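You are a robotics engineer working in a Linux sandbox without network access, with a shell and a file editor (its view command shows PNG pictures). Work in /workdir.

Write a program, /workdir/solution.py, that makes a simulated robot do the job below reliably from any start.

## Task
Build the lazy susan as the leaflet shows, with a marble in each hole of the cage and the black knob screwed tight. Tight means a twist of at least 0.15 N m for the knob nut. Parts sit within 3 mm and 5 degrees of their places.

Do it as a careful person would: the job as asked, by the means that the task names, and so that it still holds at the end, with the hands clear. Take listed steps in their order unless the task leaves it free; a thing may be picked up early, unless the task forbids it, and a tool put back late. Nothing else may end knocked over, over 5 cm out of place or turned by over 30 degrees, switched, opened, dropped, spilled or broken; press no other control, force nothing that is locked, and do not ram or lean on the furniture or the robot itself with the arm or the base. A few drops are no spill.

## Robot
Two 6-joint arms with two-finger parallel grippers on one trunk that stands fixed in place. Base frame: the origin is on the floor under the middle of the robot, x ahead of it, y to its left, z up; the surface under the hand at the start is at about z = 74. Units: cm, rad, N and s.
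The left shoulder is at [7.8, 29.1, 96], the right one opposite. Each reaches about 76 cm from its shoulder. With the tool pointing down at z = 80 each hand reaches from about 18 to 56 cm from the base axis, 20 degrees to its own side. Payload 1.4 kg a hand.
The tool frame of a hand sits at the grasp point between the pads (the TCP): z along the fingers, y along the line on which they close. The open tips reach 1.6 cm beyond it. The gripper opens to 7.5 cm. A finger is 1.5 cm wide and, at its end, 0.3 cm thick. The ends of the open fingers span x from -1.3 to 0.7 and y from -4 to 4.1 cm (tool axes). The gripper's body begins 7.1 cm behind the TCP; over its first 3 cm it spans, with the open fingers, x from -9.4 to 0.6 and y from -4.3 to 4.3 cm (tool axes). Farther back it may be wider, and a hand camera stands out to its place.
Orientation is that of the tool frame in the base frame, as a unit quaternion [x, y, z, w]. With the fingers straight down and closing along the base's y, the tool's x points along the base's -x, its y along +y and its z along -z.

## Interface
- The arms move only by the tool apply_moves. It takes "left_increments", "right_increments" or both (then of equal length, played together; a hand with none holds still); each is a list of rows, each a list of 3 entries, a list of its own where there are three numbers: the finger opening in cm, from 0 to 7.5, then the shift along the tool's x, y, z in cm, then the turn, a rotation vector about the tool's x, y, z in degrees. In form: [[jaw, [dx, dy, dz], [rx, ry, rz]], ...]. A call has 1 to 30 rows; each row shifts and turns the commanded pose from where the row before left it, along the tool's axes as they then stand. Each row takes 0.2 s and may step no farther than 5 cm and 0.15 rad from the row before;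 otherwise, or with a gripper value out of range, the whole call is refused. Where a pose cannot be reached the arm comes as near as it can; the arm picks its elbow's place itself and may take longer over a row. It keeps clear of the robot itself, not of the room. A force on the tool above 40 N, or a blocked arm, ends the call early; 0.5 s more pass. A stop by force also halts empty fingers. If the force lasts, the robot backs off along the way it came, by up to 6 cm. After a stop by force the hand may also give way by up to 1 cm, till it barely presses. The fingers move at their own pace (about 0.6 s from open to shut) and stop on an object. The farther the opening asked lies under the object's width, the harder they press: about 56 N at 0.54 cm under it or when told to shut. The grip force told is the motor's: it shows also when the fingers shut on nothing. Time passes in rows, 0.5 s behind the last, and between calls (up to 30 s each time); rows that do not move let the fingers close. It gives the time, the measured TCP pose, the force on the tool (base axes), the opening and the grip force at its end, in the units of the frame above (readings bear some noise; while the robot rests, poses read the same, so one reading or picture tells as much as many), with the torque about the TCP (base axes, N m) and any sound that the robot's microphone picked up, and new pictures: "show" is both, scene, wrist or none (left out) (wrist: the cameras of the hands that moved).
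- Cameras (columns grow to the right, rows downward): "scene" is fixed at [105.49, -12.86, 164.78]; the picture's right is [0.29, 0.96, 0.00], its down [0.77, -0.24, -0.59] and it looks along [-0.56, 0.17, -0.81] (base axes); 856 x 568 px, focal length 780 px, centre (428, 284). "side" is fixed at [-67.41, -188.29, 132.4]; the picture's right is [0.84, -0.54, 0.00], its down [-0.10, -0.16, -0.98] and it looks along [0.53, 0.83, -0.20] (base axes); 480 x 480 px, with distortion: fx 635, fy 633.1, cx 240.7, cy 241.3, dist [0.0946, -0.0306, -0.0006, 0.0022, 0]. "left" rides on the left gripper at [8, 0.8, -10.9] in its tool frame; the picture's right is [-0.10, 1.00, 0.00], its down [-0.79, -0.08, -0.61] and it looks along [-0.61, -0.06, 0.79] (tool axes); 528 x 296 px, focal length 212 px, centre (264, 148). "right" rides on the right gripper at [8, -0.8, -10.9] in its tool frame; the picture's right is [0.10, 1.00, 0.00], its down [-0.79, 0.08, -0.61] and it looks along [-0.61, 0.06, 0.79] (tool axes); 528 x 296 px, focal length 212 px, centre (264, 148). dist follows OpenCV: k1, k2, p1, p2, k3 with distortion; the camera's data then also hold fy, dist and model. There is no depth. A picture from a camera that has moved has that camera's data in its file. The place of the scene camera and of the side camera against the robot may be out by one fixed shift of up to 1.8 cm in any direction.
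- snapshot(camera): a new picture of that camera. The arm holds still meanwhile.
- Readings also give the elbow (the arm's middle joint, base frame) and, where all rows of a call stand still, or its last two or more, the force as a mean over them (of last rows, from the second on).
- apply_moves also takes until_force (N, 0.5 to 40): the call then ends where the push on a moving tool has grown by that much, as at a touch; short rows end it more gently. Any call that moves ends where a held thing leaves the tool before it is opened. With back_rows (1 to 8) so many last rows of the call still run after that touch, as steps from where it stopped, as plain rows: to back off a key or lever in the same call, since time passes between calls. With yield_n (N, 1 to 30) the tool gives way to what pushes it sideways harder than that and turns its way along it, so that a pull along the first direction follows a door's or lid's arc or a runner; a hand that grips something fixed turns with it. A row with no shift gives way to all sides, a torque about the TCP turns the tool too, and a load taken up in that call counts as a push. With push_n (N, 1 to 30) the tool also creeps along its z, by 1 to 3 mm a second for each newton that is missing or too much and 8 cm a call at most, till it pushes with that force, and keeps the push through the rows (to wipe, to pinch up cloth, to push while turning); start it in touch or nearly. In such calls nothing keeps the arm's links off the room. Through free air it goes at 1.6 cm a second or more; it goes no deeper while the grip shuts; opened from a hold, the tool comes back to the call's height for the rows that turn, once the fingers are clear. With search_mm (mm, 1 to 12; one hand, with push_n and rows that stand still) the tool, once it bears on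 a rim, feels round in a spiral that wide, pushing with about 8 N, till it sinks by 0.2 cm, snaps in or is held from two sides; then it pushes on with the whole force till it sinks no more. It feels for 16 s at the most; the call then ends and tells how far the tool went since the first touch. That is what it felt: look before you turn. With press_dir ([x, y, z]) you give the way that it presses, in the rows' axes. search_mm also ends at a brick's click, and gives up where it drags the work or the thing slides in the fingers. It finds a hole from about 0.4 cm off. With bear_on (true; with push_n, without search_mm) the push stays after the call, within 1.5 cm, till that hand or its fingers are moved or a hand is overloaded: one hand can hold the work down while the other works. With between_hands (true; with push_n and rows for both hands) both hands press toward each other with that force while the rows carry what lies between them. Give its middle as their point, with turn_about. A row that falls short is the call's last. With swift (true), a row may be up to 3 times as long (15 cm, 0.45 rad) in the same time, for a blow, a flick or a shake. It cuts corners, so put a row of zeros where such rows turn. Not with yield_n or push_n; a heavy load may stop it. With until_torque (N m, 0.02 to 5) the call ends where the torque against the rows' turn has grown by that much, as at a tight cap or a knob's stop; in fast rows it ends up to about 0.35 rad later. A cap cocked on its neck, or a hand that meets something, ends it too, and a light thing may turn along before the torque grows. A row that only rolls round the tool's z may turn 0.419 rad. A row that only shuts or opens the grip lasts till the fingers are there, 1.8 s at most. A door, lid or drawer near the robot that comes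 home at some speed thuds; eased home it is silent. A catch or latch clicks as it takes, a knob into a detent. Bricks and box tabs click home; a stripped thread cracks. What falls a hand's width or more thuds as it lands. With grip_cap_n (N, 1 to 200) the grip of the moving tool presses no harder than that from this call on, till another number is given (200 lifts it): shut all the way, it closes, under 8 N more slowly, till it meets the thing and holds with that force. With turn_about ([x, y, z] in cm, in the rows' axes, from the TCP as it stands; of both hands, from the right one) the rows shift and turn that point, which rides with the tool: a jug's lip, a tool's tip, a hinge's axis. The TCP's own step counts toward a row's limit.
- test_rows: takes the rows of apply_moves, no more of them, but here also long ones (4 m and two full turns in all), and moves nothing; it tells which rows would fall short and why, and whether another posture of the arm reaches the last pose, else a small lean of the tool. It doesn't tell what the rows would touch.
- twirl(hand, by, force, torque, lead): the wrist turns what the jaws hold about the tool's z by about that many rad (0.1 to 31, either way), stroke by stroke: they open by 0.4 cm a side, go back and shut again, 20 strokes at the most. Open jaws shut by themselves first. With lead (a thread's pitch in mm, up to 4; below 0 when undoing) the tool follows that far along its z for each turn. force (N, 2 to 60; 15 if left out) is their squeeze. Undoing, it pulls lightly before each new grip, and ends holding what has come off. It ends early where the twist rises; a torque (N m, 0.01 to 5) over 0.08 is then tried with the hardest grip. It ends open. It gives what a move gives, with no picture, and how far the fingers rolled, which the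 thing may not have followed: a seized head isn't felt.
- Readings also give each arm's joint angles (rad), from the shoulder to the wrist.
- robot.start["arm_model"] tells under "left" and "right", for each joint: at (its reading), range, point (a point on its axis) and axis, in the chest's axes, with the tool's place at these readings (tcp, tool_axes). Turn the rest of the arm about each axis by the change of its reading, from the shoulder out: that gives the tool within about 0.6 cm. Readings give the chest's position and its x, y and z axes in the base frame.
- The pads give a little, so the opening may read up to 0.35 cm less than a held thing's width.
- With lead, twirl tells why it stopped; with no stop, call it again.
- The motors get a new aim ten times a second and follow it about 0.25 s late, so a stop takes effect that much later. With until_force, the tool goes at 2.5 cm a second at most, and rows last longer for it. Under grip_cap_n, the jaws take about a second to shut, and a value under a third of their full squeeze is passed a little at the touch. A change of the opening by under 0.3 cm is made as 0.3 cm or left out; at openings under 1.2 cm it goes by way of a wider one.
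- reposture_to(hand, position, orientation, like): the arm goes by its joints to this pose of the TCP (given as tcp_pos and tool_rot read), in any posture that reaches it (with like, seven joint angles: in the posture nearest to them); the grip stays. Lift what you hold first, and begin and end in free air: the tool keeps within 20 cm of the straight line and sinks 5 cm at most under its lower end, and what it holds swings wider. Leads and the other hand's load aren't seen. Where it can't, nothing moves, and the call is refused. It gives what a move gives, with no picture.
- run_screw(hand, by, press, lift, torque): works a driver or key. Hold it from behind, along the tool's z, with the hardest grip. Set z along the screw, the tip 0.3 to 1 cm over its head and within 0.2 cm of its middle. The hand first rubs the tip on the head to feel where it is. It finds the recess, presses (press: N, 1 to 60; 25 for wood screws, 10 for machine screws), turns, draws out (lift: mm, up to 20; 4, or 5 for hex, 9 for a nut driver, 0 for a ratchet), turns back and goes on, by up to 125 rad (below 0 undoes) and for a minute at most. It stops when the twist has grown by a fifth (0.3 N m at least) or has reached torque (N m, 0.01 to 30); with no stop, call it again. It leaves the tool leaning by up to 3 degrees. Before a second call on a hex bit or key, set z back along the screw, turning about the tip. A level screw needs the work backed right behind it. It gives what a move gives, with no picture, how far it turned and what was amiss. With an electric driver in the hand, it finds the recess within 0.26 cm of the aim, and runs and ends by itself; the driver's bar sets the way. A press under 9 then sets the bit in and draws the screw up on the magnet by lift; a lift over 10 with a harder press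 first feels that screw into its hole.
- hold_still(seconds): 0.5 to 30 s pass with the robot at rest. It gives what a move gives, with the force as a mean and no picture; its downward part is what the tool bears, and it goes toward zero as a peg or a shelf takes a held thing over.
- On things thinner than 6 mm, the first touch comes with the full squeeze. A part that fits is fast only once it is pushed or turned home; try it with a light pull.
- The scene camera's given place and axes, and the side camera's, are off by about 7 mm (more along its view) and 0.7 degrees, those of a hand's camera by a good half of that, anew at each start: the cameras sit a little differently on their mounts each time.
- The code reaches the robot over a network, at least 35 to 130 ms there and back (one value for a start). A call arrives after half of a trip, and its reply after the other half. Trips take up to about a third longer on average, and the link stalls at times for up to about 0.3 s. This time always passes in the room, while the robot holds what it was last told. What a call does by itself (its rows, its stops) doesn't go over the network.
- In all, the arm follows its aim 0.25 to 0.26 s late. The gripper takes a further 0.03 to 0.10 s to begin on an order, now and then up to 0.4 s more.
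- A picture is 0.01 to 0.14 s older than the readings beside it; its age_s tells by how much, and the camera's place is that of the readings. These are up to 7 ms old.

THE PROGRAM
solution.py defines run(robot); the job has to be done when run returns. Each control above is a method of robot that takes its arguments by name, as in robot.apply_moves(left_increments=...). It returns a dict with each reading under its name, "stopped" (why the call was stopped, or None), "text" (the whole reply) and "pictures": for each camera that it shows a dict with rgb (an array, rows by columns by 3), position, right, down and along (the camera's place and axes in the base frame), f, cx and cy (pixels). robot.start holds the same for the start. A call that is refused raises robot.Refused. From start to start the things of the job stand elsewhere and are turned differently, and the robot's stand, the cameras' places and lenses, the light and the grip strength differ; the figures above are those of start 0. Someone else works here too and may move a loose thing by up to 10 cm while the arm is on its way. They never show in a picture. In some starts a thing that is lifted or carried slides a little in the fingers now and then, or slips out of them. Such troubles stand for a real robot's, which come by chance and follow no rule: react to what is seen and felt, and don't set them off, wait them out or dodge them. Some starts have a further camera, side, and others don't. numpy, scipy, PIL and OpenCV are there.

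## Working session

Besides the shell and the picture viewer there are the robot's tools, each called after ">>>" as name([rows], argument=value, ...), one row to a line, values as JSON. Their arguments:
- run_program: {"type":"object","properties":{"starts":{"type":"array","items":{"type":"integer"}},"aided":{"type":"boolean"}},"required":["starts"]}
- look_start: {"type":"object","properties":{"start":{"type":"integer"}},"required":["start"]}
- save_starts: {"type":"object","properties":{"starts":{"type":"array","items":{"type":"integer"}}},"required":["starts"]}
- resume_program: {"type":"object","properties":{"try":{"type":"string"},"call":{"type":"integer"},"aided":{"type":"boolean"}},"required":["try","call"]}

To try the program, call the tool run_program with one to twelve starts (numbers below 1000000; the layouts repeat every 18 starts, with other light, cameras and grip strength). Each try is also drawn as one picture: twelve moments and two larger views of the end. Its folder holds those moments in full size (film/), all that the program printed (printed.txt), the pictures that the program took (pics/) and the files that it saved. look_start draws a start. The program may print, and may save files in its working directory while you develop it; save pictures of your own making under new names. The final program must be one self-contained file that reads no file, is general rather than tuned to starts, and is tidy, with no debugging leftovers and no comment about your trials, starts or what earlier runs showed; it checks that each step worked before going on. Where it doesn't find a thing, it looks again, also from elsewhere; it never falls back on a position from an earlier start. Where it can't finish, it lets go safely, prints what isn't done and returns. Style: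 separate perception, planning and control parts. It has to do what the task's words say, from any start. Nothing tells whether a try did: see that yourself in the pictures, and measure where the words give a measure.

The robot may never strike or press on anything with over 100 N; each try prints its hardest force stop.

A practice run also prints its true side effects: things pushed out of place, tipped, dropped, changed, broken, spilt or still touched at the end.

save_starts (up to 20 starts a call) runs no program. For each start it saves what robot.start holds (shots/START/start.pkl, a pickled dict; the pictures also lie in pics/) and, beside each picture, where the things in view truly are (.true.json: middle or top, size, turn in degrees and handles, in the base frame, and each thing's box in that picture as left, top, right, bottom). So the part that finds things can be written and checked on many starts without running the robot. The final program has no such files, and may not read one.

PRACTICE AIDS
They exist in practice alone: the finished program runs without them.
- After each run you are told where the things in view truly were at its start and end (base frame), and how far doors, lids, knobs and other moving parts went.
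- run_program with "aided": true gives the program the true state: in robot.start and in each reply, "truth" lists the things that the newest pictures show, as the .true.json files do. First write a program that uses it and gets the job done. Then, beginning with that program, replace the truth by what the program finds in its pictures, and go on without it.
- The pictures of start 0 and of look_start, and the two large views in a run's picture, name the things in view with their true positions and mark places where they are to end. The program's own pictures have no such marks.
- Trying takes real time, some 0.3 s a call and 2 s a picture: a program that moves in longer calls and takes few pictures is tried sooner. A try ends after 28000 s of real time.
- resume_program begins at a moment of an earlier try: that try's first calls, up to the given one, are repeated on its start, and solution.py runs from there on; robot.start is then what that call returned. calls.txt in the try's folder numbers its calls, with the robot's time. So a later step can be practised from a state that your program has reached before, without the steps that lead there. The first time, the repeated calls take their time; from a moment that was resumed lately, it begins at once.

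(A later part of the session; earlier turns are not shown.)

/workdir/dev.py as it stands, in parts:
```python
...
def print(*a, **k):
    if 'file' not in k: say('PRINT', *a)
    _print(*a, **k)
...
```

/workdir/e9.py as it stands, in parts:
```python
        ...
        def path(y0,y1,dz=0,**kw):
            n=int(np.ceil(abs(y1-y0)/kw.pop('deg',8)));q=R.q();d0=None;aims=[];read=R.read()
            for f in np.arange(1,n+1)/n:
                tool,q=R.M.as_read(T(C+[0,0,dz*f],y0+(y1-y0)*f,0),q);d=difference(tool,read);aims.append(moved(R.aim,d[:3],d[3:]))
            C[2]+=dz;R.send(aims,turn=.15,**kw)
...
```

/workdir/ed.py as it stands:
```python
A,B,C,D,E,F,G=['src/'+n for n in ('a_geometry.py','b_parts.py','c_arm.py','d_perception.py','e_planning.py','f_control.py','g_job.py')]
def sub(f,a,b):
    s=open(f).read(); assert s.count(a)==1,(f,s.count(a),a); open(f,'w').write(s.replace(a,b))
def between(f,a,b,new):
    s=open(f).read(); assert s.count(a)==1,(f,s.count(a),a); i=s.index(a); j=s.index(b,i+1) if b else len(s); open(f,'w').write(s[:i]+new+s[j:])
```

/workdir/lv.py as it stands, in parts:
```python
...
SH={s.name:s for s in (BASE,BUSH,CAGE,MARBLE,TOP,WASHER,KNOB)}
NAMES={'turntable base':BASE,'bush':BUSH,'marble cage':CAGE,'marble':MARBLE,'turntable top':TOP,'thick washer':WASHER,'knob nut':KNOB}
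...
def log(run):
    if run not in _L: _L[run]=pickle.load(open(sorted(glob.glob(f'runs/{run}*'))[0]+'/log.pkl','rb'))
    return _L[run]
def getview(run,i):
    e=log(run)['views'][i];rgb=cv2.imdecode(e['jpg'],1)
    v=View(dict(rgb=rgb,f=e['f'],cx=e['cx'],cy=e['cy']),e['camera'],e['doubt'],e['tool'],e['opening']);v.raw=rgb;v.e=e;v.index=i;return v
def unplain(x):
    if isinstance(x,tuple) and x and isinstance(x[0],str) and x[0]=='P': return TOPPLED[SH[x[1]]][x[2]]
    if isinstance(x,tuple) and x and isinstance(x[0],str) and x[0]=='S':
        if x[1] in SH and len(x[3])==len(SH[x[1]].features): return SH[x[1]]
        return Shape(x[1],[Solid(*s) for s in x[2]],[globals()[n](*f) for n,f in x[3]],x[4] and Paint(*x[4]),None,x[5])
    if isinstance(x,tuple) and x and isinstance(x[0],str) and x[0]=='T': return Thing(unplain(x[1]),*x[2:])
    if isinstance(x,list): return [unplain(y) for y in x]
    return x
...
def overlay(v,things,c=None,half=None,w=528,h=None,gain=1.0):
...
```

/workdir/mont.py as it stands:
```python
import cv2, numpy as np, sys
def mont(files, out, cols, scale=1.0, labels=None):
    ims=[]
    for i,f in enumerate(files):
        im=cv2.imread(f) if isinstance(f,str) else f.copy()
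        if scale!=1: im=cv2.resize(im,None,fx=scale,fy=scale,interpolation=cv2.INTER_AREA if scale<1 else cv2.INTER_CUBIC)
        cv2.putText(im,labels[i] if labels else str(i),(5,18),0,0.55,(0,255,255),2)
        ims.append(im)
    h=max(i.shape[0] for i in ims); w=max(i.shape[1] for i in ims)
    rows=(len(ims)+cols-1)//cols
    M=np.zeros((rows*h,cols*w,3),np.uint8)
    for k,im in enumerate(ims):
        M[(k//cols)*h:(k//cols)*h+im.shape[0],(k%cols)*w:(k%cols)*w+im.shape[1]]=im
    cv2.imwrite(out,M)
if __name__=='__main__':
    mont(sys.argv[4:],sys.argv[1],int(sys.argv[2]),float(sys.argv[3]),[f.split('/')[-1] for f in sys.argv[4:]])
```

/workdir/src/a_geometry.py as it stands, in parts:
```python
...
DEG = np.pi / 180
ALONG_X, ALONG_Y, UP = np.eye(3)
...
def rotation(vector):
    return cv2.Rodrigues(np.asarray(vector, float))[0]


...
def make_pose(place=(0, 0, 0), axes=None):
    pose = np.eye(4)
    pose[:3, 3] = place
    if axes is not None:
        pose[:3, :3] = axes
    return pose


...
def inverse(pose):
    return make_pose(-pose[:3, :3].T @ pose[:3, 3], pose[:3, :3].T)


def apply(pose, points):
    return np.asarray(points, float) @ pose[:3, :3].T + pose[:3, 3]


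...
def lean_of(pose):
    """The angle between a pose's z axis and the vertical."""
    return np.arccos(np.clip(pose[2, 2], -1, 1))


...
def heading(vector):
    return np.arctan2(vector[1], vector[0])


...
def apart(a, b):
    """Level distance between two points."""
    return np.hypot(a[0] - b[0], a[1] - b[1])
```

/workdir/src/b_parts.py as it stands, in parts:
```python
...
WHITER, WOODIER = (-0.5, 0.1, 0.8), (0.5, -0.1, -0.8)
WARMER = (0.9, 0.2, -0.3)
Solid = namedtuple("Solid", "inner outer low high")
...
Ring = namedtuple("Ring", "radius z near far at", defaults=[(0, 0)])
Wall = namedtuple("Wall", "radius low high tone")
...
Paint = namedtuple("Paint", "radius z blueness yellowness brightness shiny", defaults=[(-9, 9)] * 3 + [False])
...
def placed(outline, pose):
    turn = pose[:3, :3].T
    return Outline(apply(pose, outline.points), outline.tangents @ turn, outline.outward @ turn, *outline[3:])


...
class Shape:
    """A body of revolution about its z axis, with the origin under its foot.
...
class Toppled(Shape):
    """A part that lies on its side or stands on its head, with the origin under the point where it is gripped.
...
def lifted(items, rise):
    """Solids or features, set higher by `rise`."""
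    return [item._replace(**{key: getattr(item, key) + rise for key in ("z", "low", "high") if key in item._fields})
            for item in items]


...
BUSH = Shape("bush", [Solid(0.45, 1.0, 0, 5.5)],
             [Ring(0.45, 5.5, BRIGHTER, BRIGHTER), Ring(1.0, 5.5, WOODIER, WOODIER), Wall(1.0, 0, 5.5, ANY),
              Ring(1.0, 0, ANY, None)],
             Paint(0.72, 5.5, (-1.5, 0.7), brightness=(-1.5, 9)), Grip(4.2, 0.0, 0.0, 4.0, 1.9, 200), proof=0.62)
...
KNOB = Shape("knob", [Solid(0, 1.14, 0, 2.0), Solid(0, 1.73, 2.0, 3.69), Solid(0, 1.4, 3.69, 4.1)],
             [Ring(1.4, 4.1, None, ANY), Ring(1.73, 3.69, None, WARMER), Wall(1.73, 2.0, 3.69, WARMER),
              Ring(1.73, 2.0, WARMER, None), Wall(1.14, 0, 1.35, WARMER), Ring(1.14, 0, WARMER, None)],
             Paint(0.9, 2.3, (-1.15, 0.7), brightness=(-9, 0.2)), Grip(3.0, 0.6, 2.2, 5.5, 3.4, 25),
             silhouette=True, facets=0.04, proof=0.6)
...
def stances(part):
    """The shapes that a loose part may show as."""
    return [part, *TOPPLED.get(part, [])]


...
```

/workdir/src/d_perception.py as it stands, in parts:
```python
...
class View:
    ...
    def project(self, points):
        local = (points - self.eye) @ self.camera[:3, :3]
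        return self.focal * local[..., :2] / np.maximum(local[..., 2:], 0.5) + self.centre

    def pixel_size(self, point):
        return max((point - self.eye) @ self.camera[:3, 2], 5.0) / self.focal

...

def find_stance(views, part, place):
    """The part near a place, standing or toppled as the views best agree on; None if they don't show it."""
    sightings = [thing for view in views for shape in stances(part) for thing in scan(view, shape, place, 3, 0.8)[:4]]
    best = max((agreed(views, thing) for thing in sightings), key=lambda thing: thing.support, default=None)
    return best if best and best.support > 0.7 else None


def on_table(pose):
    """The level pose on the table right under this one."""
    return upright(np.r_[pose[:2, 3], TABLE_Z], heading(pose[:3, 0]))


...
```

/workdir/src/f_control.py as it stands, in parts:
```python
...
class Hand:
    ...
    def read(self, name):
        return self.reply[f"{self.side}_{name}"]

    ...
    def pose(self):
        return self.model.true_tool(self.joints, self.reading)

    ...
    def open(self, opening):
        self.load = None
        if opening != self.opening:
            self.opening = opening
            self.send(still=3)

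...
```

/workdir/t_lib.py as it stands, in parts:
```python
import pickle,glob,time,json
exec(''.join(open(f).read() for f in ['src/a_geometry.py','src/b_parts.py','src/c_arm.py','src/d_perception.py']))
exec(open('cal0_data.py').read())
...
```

```bash
cd /workdir && for x in "3010 227 233" "3016 0 0" "3017 0 0"; do set -- $x; f=runs/030_start$1/say.txt; n=$(grep -n -m1 "PRINT.*left arm stopped: stopped" $f | cut -d: -f1); sed -n "$((n-7)),$((n+6))p" $f | grep -v -E "FIT|EXTRA" | sed -E 's/ +/ /g' | cut -c1-210; echo; done
```

```text
 505.8 c226 STANCE [87, 88, 89] bush at [ 60.78 -35.97 74.46] NONE true [35.2, -10.6, 75.0] tilt 90 0.4s
 509.5 c227 . r travel<rest<work_with n 13 p [ 27.25 -33.05 96.94] yt 62 23 lag [ 0.28 -0.09 0.07] F [ 3.7 -2.2 2. ] Tz -0.01 w 7.5 
 514.6 c228 . l travel<examine<fetch n 21 p [10.27 75.31 90.31] yt 15 22 lag [ 0.35 -2.86 -0.48] F [ 4.9 -18. -7.9] Tz -0.5 w 7.5 
 515.4 c229 . l look<look<examine n 1 p [10.27 75.32 90.31] yt 15 22 lag [ 0.35 -2.85 -0.48] F [ 5.1 -18.9 -8.9] Tz -0.46 w 7.5 
 515.4 c229 LOOK 90 left examine<fetch<attempt
 518.1 c230 . l travel<examine<fetch n 11 p [17.05 75.09 90.68] yt 69 12 lag [-3.22 0.59 0.77] F [-0.9 4.6 4.2] Tz 0.06 w 7.5 the left forearm leant on something, up to 43 N hardest press of base, trunk or arm 
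 518.1 c230 PRINT Trying again: the left arm stopped: stopped in row 11 (left hand): the arm was blocked (forearm on something outside); the commanded pose is now the measured one.
 523.1 c231 . l travel<rest<work_with n 21 p [26.18 33.18 96.31] yt -63 21 lag [-0.83 0.29 -0.69] F [-2.7 -0.9 -3.2] Tz 0.03 w 7.5 the left forearm leant on something, up to 9 N hardest press of base, trunk or 
 524.6 c232 . r open<look_on_post<attempt n 3 p [ 27.2 -33.04 96.91] yt 62 23 lag [ 0.23 -0.08 0.05] F [ 0.8 -0.3 -0.2] Tz 0.0 w 4.0 hardest press of base, trunk or arm so far: 42 N stops so far: 1
 528.1 c233 . r travel<look_on_post<attempt n 14 p [28.2 -2.56 89.91] yt 51 9 lag [0.23 0.2 0.37] F [-3.2 -5.3 -1.6] Tz 0.07 w 4.0 hardest press of base, trunk or arm so far: 42 N stops so far: 1

 402.5 c182 LOOK 67 left examine<fetch<attempt
 405.3 c183 . l travel<examine<fetch n 11 p [39.59 17.15 87.75] yt 36 1 lag [-0.29 -0.13 -0.22] F [ 6.2 -2.1 -0.5] Tz -0.02 w 7.49 
 406.1 c184 . l look<look<examine n 1 p [39.59 17.15 87.76] yt 36 1 lag [-0.29 -0.13 -0.21] F [ 5.6 -1.6 -0.6] Tz -0.08 w 7.49 
 406.1 c184 LOOK 68 left examine<fetch<attempt
 406.1 c184 STANCE [66, 67, 68] bush at [41.78 17.75 74.29] NONE true [41.4, -2.6, 75.0] tilt 90 0.4s
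 412.4 c185 . l travel<examine<fetch n 26 p [12.18 76.2 90.65] yt 21 17 lag [ 0.99 -1.82 -0.28] F [0.5 8. 2.4] Tz -0.05 w 7.49 the left forearm leant on something, up to 15 N stops so far: 1, the hardest at 40 
 412.4 c185 PRINT Trying again: the left arm stopped: stopped in row 25 (left hand): the force on the tool passed its limit at 40 N (the readings are from after the stop); the commanded pose is now the measured
 416.9 c186 . l travel<rest<work_with n 19 p [27.63 33.78 96.26] yt -61 21 lag [ 0.64 0.69 -0.75] F [-2.1 -1.1 -2.1] Tz 0.0 w 7.49 stops so far: 1, the hardest at 40 N
 418.3 c187 . r open<look_on_post<attempt n 3 p [ 27.12 -32.92 97.07] yt 62 22 lag [ 0.1 -0.21 0.1 ] F [ 0.2 0.1 -0.4] Tz 0.0 w 3.95 stops so far: 1, the hardest at 40 N
 421.8 c188 . r travel<look_on_post<attempt n 14 p [27.34 -3.43 89.79] yt 52 8 lag [ 0.29 -0.1 -0.06] F [-3.5 -4.8 -1.7] Tz 0.02 w 3.95 stops so far: 1, the hardest at 40 N
 422.6 c189 . r look<look<look_on_post n 1 p [27.33 -3.43 89.8 ] yt 52 8 lag [ 0.28 -0.1 -0.05] F [-4.4 -4.4 -1.4] Tz 0.07 w 3.95 stops so far: 1, the hardest at 40 N
 422.6 c189 LOOK 69 right look_on_post<attempt<repeat

 602.1 c268 . r travel<rest<work_with n 12 p [ 27.27 -33.07 96.78] yt 62 22 lag [ 0.22 -0.32 -0.14] F [-0.1 1.3 0.2] Tz -0.07 w 7.51 
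 605.4 c269 . l travel<examine<fetch n 13 p [52.04 19.88 90.99] yt -14 25 lag [ 0.04 -0.04 -0.05] F [-8.8 3. -1.4] Tz -0.04 w 7.51 
 606.2 c270 . l look<look<examine n 1 p [52.04 19.88 90.99] yt -14 25 lag [ 0.04 -0.04 -0.05] F [-9.1 2.7 -1.5] Tz -0.03 w 7.51 
 606.2 c270 LOOK 110 left examine<fetch<attempt
 606.2 c270 STANCE [110] bush at [64.58 16.68 74.63] NONE true [61.3, -43.1, 75.6] tilt 90 0.1s
 612.3 c271 . l travel<examine<fetch n 27 p [15.03 73.62 90.25] yt 18 10 lag [ 1.47 -4.33 0.81] F [1.5 4.3 3. ] Tz -0.01 w 7.51 the left forearm leant on something, up to 43 N hardest press of base, trunk or ar
 612.3 c271 PRINT Trying again: the left arm stopped: stopped in row 26 (left hand): the arm was blocked (forearm on something outside); the commanded pose is now the measured one.
 616.6 c272 . l travel<rest<work_with n 18 p [27.05 33.57 94.95] yt -62 20 lag [ 0.04 0.63 -2.05] F [ 2.6 -0.1 2. ] Tz -0.03 w 7.51 the left forearm leant on something, up to 7 N hardest press of base, trunk or
 618.0 c273 . r open<look_on_post<attempt n 3 p [ 27.22 -32.99 96.76] yt 62 22 lag [ 0.17 -0.24 -0.16] F [-0.2 -0.1 0.7] Tz -0.01 w 4.0 hardest press of base, trunk or arm so far: 40 N stops so far: 1
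 621.4 c274 . r travel<look_on_post<attempt n 14 p [28.89 -3.04 89.87] yt 51 9 lag [ 0.43 -0.18 -0.26] F [-5. -5.8 -0.6] Tz 0.07 w 4.0 hardest press of base, trunk or arm so far: 40 N stops so far: 1
```

View /workdir/runs/030_start3016/film.png

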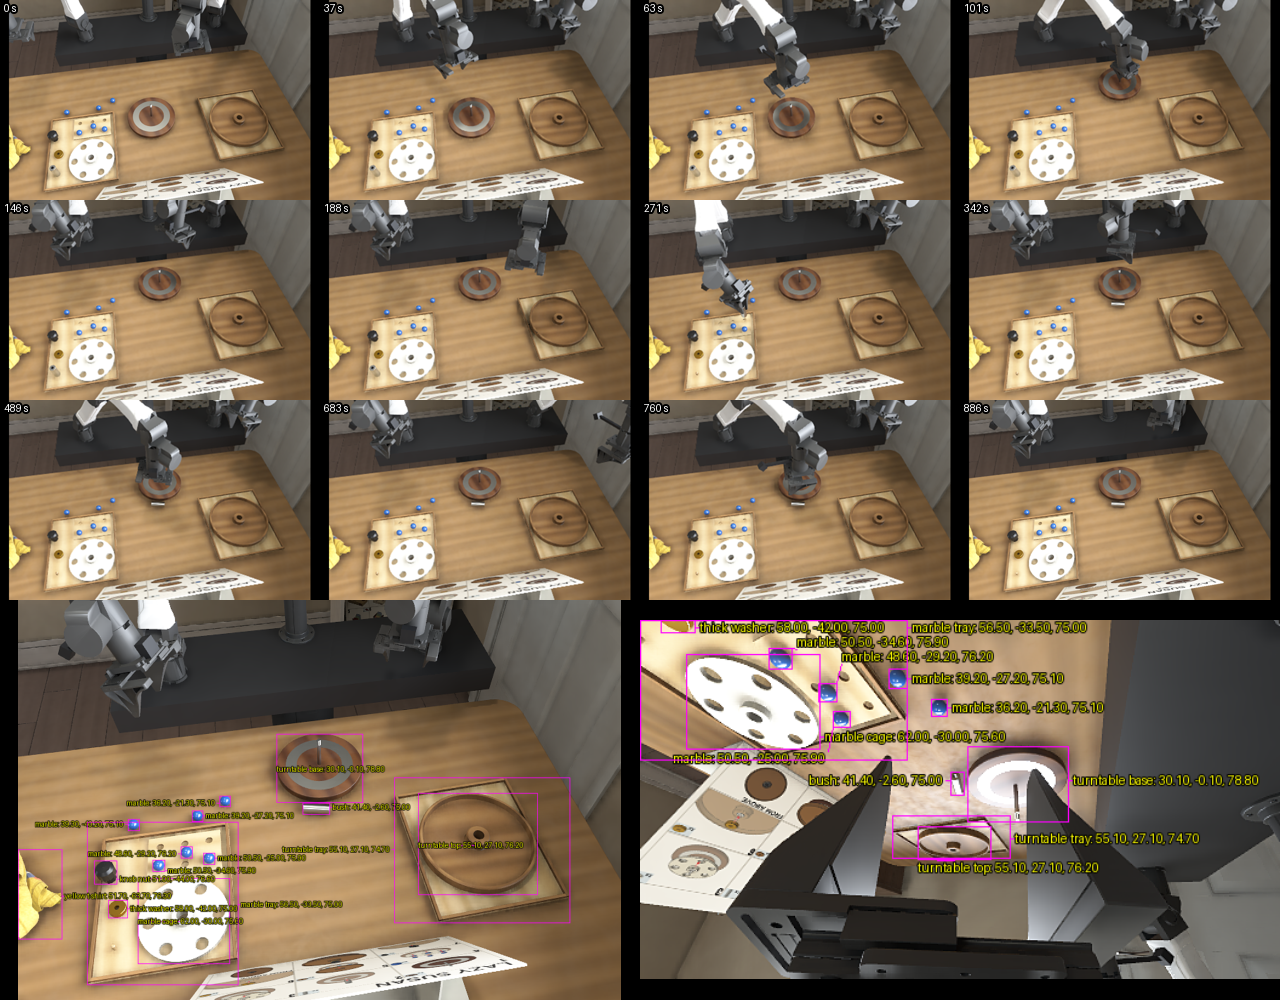

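```bash
cd /workdir && for x in 3009:bush 3012:bush 3017:bush 3009:knob 3012:knob 3014:knob; do r=${x%:*}; f=runs/030_start$r/say.txt; n=$(grep -n -m1 "PRINT.*met something beside the ${x#*:}" $f | cut -d: -f1); echo "== $x"; head -$n $f | grep -E "STANCE" | tail -1 | sed -E 's/ +/ /g'| cut -c1-160; sed -n "$((n-4)),$((n-1))p" $f | grep -v -E "EXTRA|LOOK" | sed -E 's/ +/ /g; s/stops so.*//' | cut -c1-170; done
```

```text
== 3009:bush
 353.3 c163 STANCE [56, 57, 58] bush at [41.33 -9.55 74.13] 1 [41.36 -9.71 73.66] hd 169 lean 3 sup 0.72 true [42.2, -9.5, 75.0] tilt 90 0.4s
 364.7 c169 . r advance<grasp<pick_up n 4 p [39.34 -9.29 76.95] yt -13 40 lag [-0.14 -0.26 -0. ] F [-4. -2.2 2.9] Tz -0.04 w 5.47 
 366.1 c170 . r advance<grasp<pick_up n 4 p [39.87 -9.38 76.38] yt -13 41 lag [-0.11 -0.23 0.03] F [-4.1 -2.5 2.4] Tz -0.07 w 5.47 
 367.5 c171 . r advance<grasp<pick_up n 4 p [40.24 -9.56 75.77] yt -13 40 lag [-0.23 -0.28 0.04] F [-6.5 -3.1 5.7] Tz -0.11 w 5.47 
 368.8 c172 . r advance<grasp<pick_up n 3 p [40.28 -9.65 75.62] yt -13 40 lag [-0.6 -0.31 0.31] F [-17. -5.5 24.1] Tz 0.03 w 5.43 
== 3012:bush
 331.7 c155 STANCE [52, 53, 54] bush at [ 47.13 -32.18 74.04] 1 [ 45.73 -32.94 73.68] hd 115 lean 4 sup 0.73 true [46.6, -32.2, 76.0] tilt 81 0.4s
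 340.6 c160 . r creep<settle<grasp n 3 p [ 46.09 -31.13 77.77] yt 79 33 lag [0.08 0.28 0. ] F [-5.6 -2. 2.5] Tz -0.08 w 5.47 
 342.0 c161 . r advance<grasp<pick_up n 4 p [ 46.01 -31.47 77.26] yt 79 33 lag [0.06 0.36 0.17] F [-0.4 0.5 2.8] Tz -0.07 w 5.47 
 343.3 c162 . r advance<grasp<pick_up n 4 p [ 45.87 -31.87 76.68] yt 79 32 lag [-0.02 0.37 0.27] F [-1.3 2.4 4.5] Tz -0.14 w 5.47 
 344.7 c163 . r advance<grasp<pick_up n 4 p [ 45.92 -31.98 76.46] yt 80 33 lag [0.03 0.66 0.75] F [-1.9 7.3 13.3] Tz -0.37 w 5.47 
== 3017:bush
 667.8 c291 STANCE [117] bush at [ 60.94 -43.42 74.24] 1 [ 60.45 -43.56 74.46] hd 30 lean 1 sup 0.70 true [61.3, -43.1, 75.6] tilt 90 0.2s
 679.4 c299 . r advance<grasp<pick_up n 4 p [ 59.61 -43.67 77.07] yt 23 40 lag [-0.01 -0.87 0.38] F [-9.8 2.2 4.4] Tz 0.01 w 5.51 hardest press of base, trunk or arm so f
 680.5 c300 . r advance<grasp<pick_up n 3 p [ 59.86 -43.58 76.89] yt 23 40 lag [-0.15 -1. 0.84] F [-14.1 1.2 15.1] Tz -0.14 w 5.48 hardest press of base, trunk or arm so 
== 3009:knob
 955.3 c415 STANCE [156, 157, 158] knob at [ 47.21 -32.91 74.32] 1 [ 46.78 -32.8 74.27] hd -25 lean 6 sup 0.89 true [47.0, -32.2, 76.3] tilt 90 1.3s
 967.6 c421 . r advance<grasp<pick_up n 4 p [ 47.04 -33.22 78.29] yt -22 8 lag [-0.14 -0.22 0.25] F [ 0.2 -0.1 2.2] Tz 0.08 w 5.51 
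 969.0 c422 . r advance<grasp<pick_up n 4 p [ 46.93 -33.17 77.47] yt -22 9 lag [-0.16 -0.21 0.22] F [-0.8 0. 2.3] Tz 0.05 w 5.51 
 970.5 c423 . r advance<grasp<pick_up n 4 p [ 46.89 -33.14 76.9 ] yt -22 8 lag [-0.11 -0.2 0.44] F [ 8.6 -0.7 8.2] Tz 0.12 w 5.51 
 971.7 c424 . r advance<grasp<pick_up n 3 p [ 46.89 -33.09 76.76] yt -22 8 lag [-0.01 -0.18 1.03] F [ 6.6 -0.8 15.2] Tz 0.19 w 5.5 
== 3012:knob
 882.0 c429 STANCE [122, 123, 124] knob at [25.86 -3.82 75.87] 1 [25.76 -4.15 76.11] hd -127 lean 3 sup 0.97 true [26.7, -3.5, 77.7] tilt 90 1.5s
 926.7 c479 . r advance<grasp<pick_up n 4 p [24.37 -6.02 81.26] yt 53 32 lag [-0.02 0.09 0.98] F [ 0.3 -0.5 0.6] Tz 0.0 w 5.47 right hand out of reach, approached as far 
 927.4 c480 . r advance<grasp<pick_up n 4 p [24.37 -6.02 81.26] yt 53 32 lag [-0.02 0.09 0.98] F [ 0.8 -1.1 0.4] Tz 0.06 w 5.47 right hand out of reach, approached as far
== 3014:knob
 795.9 c360 STANCE [128, 129, 130] knob at [26.31 -5.09 76.1 ] 1 [26.33 -5.18 76.13] hd -130 lean 6 sup 0.91 true [26.9, -5.2, 77.7] tilt 90 1.6s
 860.0 c408 . r advance<grasp<pick_up n 4 p [24.95 -6.67 81.25] yt 51 32 lag [-4.02 -3.88 10.66] F [-0.5 -0.4 0.9] Tz 0.08 w 5.47 
 861.4 c409 . r advance<grasp<pick_up n 4 p [24.95 -6.67 81.25] yt 51 32 lag [-4.28 -4.12 11.38] F [ 0. -0.6 1.1] Tz 0.07 w 5.47 
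 862.8 c410 . r advance<grasp<pick_up n 4 p [24.95 -6.66 81.25] yt 51 32 lag [-4.55 -4.36 12.1 ] F [-0.7 -0.6 1.4] Tz 0.07 w 5.47 
 864.2 c411 . r advance<grasp<pick_up n 4 p [24.95 -6.66 81.25] yt 51 32 lag [-4.81 -4.6 12.82] F [ 0.2 -0.4 0. ] Tz 0.05 w 5.47 
```

```bash
cd /workdir && for r in 3008 3010 3011 3012 3014 3015 3017; do f=runs/030_start$r/say.txt; echo "== $r"; grep -E "^ *[0-9.]+ c[0-9]+  \. .*out of reach" $f | sed -E 's/ +/ /g; s/ lag .* w [0-9.]+//; s/(left|right) hand out of reach, approached as far as the arm can//; s/stops so.*//' | awk '{k=$5} k!=p{print} {p=k}' | head -3 | cut -c1-260; done; grep -n -A12 "def clears_body" src/c_arm.py; grep -n -A14 "def reaches" src/c_arm.py
```

```text
== 3008
 557.4 c249 . r travel<stand_up<fetch n 9 p [25.77 -7.66 81.8 ] yt 49 33 : row 8 (row 8: the arm would meet the robot's body; short by 1.6 cm and 0.0 rad)
 558.2 c250 . r settle<stand_up<fetch n 3 p [25.99 -7.41 81.91] yt 49 34 : row 1 (row 1: the arm would meet the robot's body; short by 0.9 cm and 0.017 rad)
 577.6 c268 . r advance<stand_up<fetch n 3 p [25.9 -7.4 81.8] yt 49 34 : row 2 (row 2: the arm would meet the robot's body; short by 0.3 cm and 0.0 rad)
== 3010
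 863.3 c372 . r travel<stand_up<fetch n 22 p [27.32 4.67 83.59] yt 170 18 : row 21 (row 21: the arm would meet the robot's body; short by 2.6 cm and 0.0 rad) hardest press of base, trunk or arm so far: 42 N 
 864.1 c373 . r settle<stand_up<fetch n 5 p [27.33 4.71 83.57] yt 170 18 : row 1 (row 1: the arm would meet the robot's body; short by 0.8 cm and 0.0 rad) hardest press of base, trunk or arm so far: 42 N 
 869.8 c380 . r advance<stand_up<fetch n 2 p [27.34 4.73 83.57] yt 170 18 : row 1 (row 1: the arm would meet the robot's body; short by 0.3 cm and 0.0 rad) hardest press of base, trunk or arm so far: 42 N 
== 3011
 765.0 c357 . r travel<examine<fetch n 19 p [ 5.76 -42.13 89.18] yt -61 1 : row 6 (row 6: the arm would meet the robot's body; short by 2.7 cm and 0.0 rad)
 767.2 c359 . r travel<rest<work_with n 20 p [ 6.71 -41.71 89.44] yt -57 2 : row 2 (row 2: the arm would meet the robot's body; short by 0.6 cm and 0.052 rad)
 771.8 c363 . r travel<survey<candidates n 10 p [ 6.7 -41.68 89.45] yt -57 1 : row 2 (row 2: the arm would meet the robot's body; short by 3.0 cm and 0.07 rad)
== 3012
 774.0 c383 . r move<grasp<pick_up n 5 p [22.82 -7.87 83.48] yt 53 40 : row 1 (row 1: the arm would meet the robot's body; short by 1.0 cm and 0.0 rad)
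 779.5 c387 . r travel<examine<fetch n 27 p [ 22.28 -16.5 87.54] yt 37 38 : row 5 (row 5: the arm would meet the robot's body; short by 2.9 cm and 0.087 rad)
 889.7 c432 . r move<grasp<pick_up n 5 p [24.22 -6.16 81.19] yt 53 32 : row 4 (row 4: the arm would meet the robot's body; short by 0.7 cm and 0.0 rad)
== 3014
 804.0 c363 . r move<grasp<pick_up n 5 p [24.84 -6.84 81.31] yt 51 32 : row 4 (row 4: the arm would meet the robot's body; short by 0.7 cm and 0.0 rad)
 805.6 c365 . r settle<grasp<pick_up n 2 p [24.87 -6.79 81.33] yt 51 32 : row 1 (row 1: the arm would meet the robot's body; short by 0.9 cm and 0.0 rad)
 825.1 c382 . r advance<grasp<pick_up n 4 p [24.92 -6.72 81.25] yt 51 32 : row 3 (row 3: the arm would meet the robot's body; short by 0.3 cm and 0.0 rad)
== 3015
 729.6 c334 . r travel<examine<fetch n 30 p [ 16.96 -37.1 94.21] yt -22 15 : row 14 (row 14: the arm would meet the robot's body; short by 0.8 cm and 0.105 rad)
1049.6 c454 . l travel<rest<work_with n 11 p [12.51 23.79 88.9 ] yt -4 1 : row 2 (row 2: the arm would meet the robot's body; short by 2.4 cm and 0.122 rad)
1053.9 c458 . l travel<rest<withdraw n 11 p [12.5 23.82 88.88] yt -4 1 : row 2 (row 2: the arm would meet the robot's body; short by 2.4 cm and 0.122 rad)
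== 3017
1103.2 c514 . r travel<stand_up<fetch n 20 p [24.01 -8.96 83.33] yt 50 39 : row 19 (row 19: the arm would meet the robot's body; short by 0.5 cm and 0.0 rad) hardest press of base, trunk or arm so far: 40 N 
1104.0 c515 . r move<grasp<pick_up n 5 p [24.25 -8.66 83.51] yt 50 40 : row 1 (row 1: the arm would meet the robot's body; short by 1.0 cm and 0.0 rad) hardest press of base, trunk or arm so far: 40 N 
1296.3 c590 . r travel<stand_up<fetch n 20 p [23.78 -8.74 83.24] yt 51 39 : row 19 (row 19: the arm would meet the robot's body; short by 0.3 cm and 0.0 rad) hardest press of base, trunk or arm so far: 40 N 
115:    def clears_body(self, pose):
116-        """Whether the hand keeps off the arm's own column and off the beam that carries both arms."""
117-        corners = apply(pose, self.HAND_CORNERS) - self.foot
118-        by_beam, by_column = corners[corners[:, 2] < -5.4], corners[corners[:, 2] < 15]
119-        return (by_beam[:, 0] > 11).all() and (np.hypot(*by_column.T[:2]) > 7.5).all()
120-
121-    def outward(self, point):
122-        return unit((point - self.foot) * [1, 1, 0])
123-
124-    def bearing(self, point):
125-        return heading(point - self.foot)
126-
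127-    def learn(self, sighting):
110:    def reaches(self, pose, margin=2.0):
111-        """Whether the arm gets to this pose with a margin to stretch farther and to turn every joint."""
112-        joints = self.as_read(moved(pose, margin * self.outward(pose[:3, 3])))[1]
113-        return joints is not None and (abs(joints[:, None] - self.limits) > 0.05).all()
114-
115-    def clears_body(self, pose):
116-        """Whether the hand keeps off the arm's own column and off the beam that carries both arms."""
117-        corners = apply(pose, self.HAND_CORNERS) - self.foot
118-        by_beam, by_column = corners[corners[:, 2] < -5.4], corners[corners[:, 2] < 15]
119-        return (by_beam[:, 0] > 11).all() and (np.hypot(*by_column.T[:2]) > 7.5).all()
120-
121-    def outward(self, point):
122-        return unit((point - self.foot) * [1, 1, 0])
123-
124-    def bearing(self, point):
```

```bash
cd /workdir && cat > ts.py <<'E'
from lv import *
import os
def stance_cases(name,pat='030*',near=4.0):
    out=[]
    for d in sorted(glob.glob('runs/'+pat)):
        run=os.path.basename(d);L=log(run)
        for j,n,idx,k,r in L['fits']:
            if n=='stance' and k['part']==name and idx:
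                ts=[t for i in idx for t in L['views'][i]['truth'] or [] if NAMES.get(t['name']) is SH[name]]
                t=ts[0] if ts else None
                out.append((run,idx,k['place'],t,bool(t and apart(np.array(t['centre']),k['place'])<near),unplain(r)))
    return out
if __name__=='__main__':
    name=sys.argv[1];seen={};ims=[];labs=[]
    for run,idx,place,t,hit,r in stance_cases(name):
        if hit and len(idx)==3 and seen.setdefault(run,0)<1:
            seen[run]+=1
            for i in idx:
                v=getview(run,i);c=np.array(t['centre']);ims.append(overlay(v,[r] if r else [],v.project(c),5.5/v.pixel_size(c),260,200));labs.append('%s:%d'%(run[-2:],i))
    mont(ims,'v/lv.png',6,1,labs)
E
python ts.py bush
```

```text
(no output)
```

View /workdir/v/lv.png

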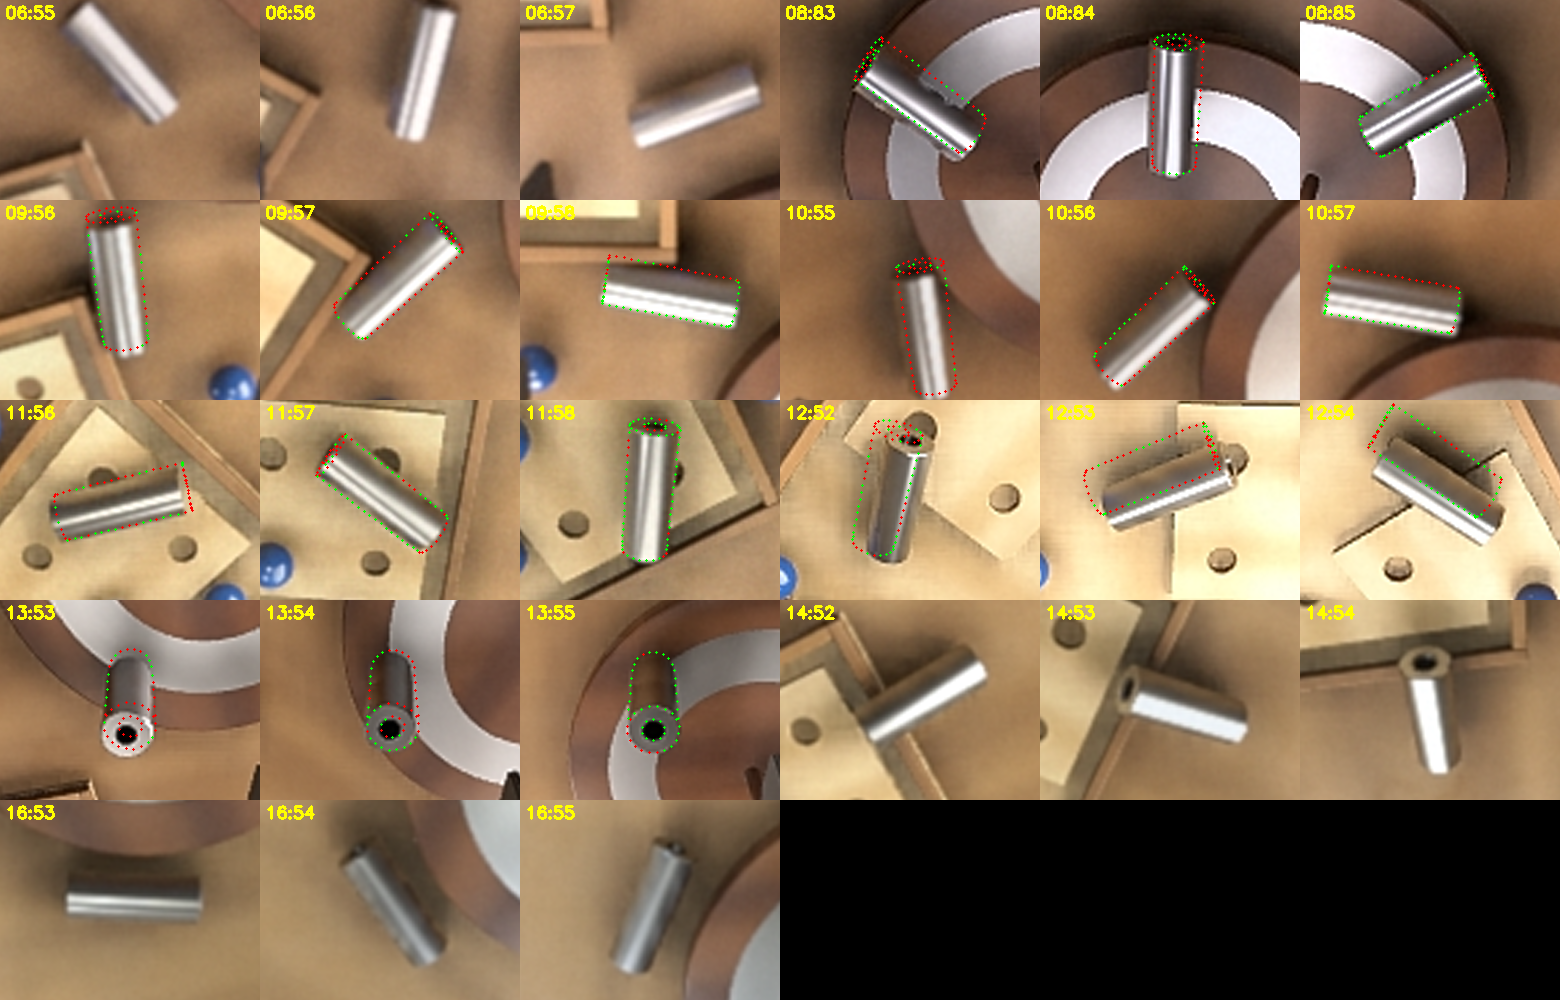

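```bash
cd /workdir && python - <<'E'
from ed import *
between(B,"class Toppled(Shape):","def lifted(",'''class Toppled(Shape):
    """A part that lies on its side or stands on its head, with the origin under the point where it is gripped.

    `looks` is the shape that it shows as, `shine` higher up than it is. `tops` are the directions of the ends
    that may be its top, and `spins` its turns that look different.
    """

    MIDDLE, tries, wobble = 2.8, 4, 7 * DEG

    def __init__(self, part, looks, tops, spins, paint, shine=0.0):
        self.part, self.looks, self.tops, self.spins = part, looks, np.array(tops), spins
        lean = np.arccos(tops[0][2])
        middle = np.interp(lean, [np.pi / 2, np.pi], [part.radius, part.height - self.MIDDLE])
        self.stance = make_pose((middle + shine) * UP, rotation([0, lean, 0])) @ make_pose(-self.MIDDLE * UP)
        grip = part.grip._replace(height=middle, depth=0.2, floor=0.2, opening=5.5)
        super().__init__(part.name, [Solid(0, self.MIDDLE, 0, 2 * middle)], looks.features, paint, grip,
                         silhouette=True, facets=looks.facets, proof=0.7)

    def outline(self, eye, spacing):
        return placed(self.looks.outline(apply(inverse(self.stance), eye), spacing), self.stance)


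''')
between(B,"# A toppled part may turn either","# How high each part's foot",'''# The flanks of a lying bush mirror the table, so it shows as the grey band along its back.
BUSH_BAND = Shape("bush", [Solid(0, 0.68, 0, 5.5)],
                  [Wall(0.68, 0, 2.75, WOODIER), Wall(0.68, 2.75, 5.5, WOODIER), Ring(0.68, 0, WOODIER, WOODIER),
                   Ring(0.68, 5.5, WOODIER, WOODIER)], silhouette=True, facets=0.08)
KNOB_ALL_ROUND = Shape("knob", KNOB.solids,
                       [Ring(*ring, WARMER, WARMER) for ring in ((1.14, 0), (1.73, 2.0), (1.73, 3.69), (1.4, 4.1))]
                       + [Wall(1.14, 0, 1.35, WARMER), Wall(1.73, 2.0, 3.69, WARMER)], silhouette=True, facets=0.04)
SPINS = np.arange(0, 360, 15) * DEG
TOPPLED = {BUSH: [Toppled(BUSH, BUSH_BAND, [ALONG_X, -ALONG_X], SPINS[:12], Paint(0.3, 1.4, (-0.6, 0.7)), 0.38)],
           KNOB: [Toppled(KNOB, KNOB_ALL_ROUND, [ALONG_X], SPINS, KNOB.paint._replace(z=1.7)),
                  Toppled(KNOB, KNOB_ALL_ROUND, [-UP], SPINS[:1], KNOB.paint._replace(z=1.3))]}

''')
E
cat > ts2.py <<'E'
from ts import *
name=sys.argv[1];part=SH[name]
if len(sys.argv)>2: exec(sys.argv[2])
src=open('src/d_perception.py').read();exec(src[src.index('def find_stance'):src.index('def on_table')].replace('best.support > 0.7','best.support > 0.3'))
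fp=[];ims=[];labs=[];seen={}
for run,idx,place,t,hit,r in stance_cases(name):
    if hit and seen.get(run,0)>=3: continue
    V=[getview(run,i) for i in idx];f=find_stance(V,part,place)
    if hit:
        seen[run]=seen.get(run,0)+1;c=np.array(t['centre'])
        print(run[-2:],idx,'tilt',t['tilt'],'NONE' if not f else '%d sup %.2f err %s hd %.0f lean %.0f'%(stances(part).index(f.shape),f.support,apply(f.pose,(f.shape.grip.height if f.shape is not part else part.height/2)*UP)-c,(heading(f.pose[:3,0])/DEG-t['yaw'])%180-90,lean_of(f.pose)/DEG))
        if seen[run]==1 and len(V)==3:
            for v in V: ims.append(overlay(v,[f] if f else [],v.project(c),5.5/v.pixel_size(c),260,200));labs.append('%s:%d'%(run[-2:],v.index))
    elif f: fp.append((round(f.support,2),len(V),run[-2:],idx[0],stances(part).index(f.shape)))
print('false',sorted(fp)[::-1][:12],len(fp))
mont(ims,'v/lv.png',6,1,labs)
E
time python ts2.py bush
```

```text
06 [55, 56, 57] tilt 90 1 sup 0.91 err [-1.84  1.05 -1.5 ] hd 2 lean 1
06 [71, 72, 73] tilt 90 1 sup 0.90 err [-1.85  0.9  -1.45] hd 1 lean 3
06 [82, 83, 84] tilt 90 1 sup 0.92 err [-1.8   0.8  -1.11] hd 2 lean 6
07 [52] tilt 0 0 sup 1.00 err [-0.24 -1.15 -0.1 ] hd 2 lean 0
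08 [55, 56] tilt 90 1 sup 0.77 err [ 1.88  0.39 -0.65] hd -9 lean 8
08 [60, 61] tilt 90 1 sup 0.81 err [ 1.86  0.39 -0.59] hd -9 lean 9
08 [65, 66] tilt 90 1 sup 0.75 err [ 1.97  0.8  -0.7 ] hd -5 lean 8
09 [56, 57, 58] tilt 90 1 sup 0.78 err [-0.88 -0.26 -0.14] hd 3 lean 8
09 [65, 66, 67] tilt 90 1 sup 0.79 err [-0.54  0.98 -1.49] hd 2 lean 5
09 [72, 73, 74] tilt 90 1 sup 0.86 err [-0.86 -0.41  0.06] hd 5 lean 11
10 [55, 56, 57] tilt 90 1 sup 0.88 err [ 1.65  0.63 -1.15] hd 2 lean 2
10 [72, 73, 74] tilt 90 1 sup 0.90 err [1.43 0.01 0.35] hd 4 lean 12
10 [79, 80, 81] tilt 90 1 sup 0.95 err [ 1.54  0.54 -0.87] hd 1 lean 5
11 [56, 57, 58] tilt 90 1 sup 0.59 err [ 0.21  0.46 -1.3 ] hd -2 lean 5
11 [60, 61, 62] tilt 0 0 sup 0.94 err [-0.23  0.11 -0.42] hd 43 lean 1
12 [52, 53, 54] tilt 81 NONE
12 [64, 65, 66] tilt 81 NONE
12 [70, 71, 72] tilt 81 NONE
13 [53, 54, 55] tilt 0 0 sup 0.89 err [-0.13  0.02 -0.19] hd -48 lean 0
14 [52, 53, 54] tilt 110 1 sup 0.53 err [-0.18  0.48  0.73] hd -12 lean 8
14 [83, 84, 85] tilt 110 NONE
15 [53] tilt 0 0 sup 0.98 err [ 0.69  1.08 -0.4 ] hd -8 lean 1
16 [53, 54, 55] tilt 90 NONE
16 [78, 79, 80] tilt 90 1 sup 0.67 err [ 0.13  0.67 -0.44] hd -7 lean 9
16 [104, 105, 106] tilt 90 NONE
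17 [58] tilt 90 1 sup 1.00 err [ 0.1  -0.53 -0.7 ] hd -5 lean 8
17 [75] tilt 90 1 sup 1.00 err [ 0.24 -0.54 -1.18] hd -4 lean 7
17 [117] tilt 90 1 sup 1.00 err [ 0.25 -0.4  -1.12] hd -4 lean 8
false [(np.float64(0.76), 1, '06', 91, 1), (np.float64(0.72), 3, '09', 105, 1), (np.float64(0.71), 1, '09', 125, 1), (np.float64(0.7), 3, '09', 53, 1), (np.float64(0.65), 3, '06', 88, 1), (np.float64(0.63), 2, '09', 133, 1), (np.float64(0.57), 3, '06', 65, 1), (np.float64(0.49), 3, '06', 114, 1), (np.float64(0.46), 3, '11', 49, 1), (np.float64(0.45), 3, '06', 105, 1), (np.float64(0.4), 3, '14', 89, 1), (np.float64(0.4), 3, '14', 68, 1)] 12
real	0m30.247s
user	0m28.772s
sys	0m0.437s
```

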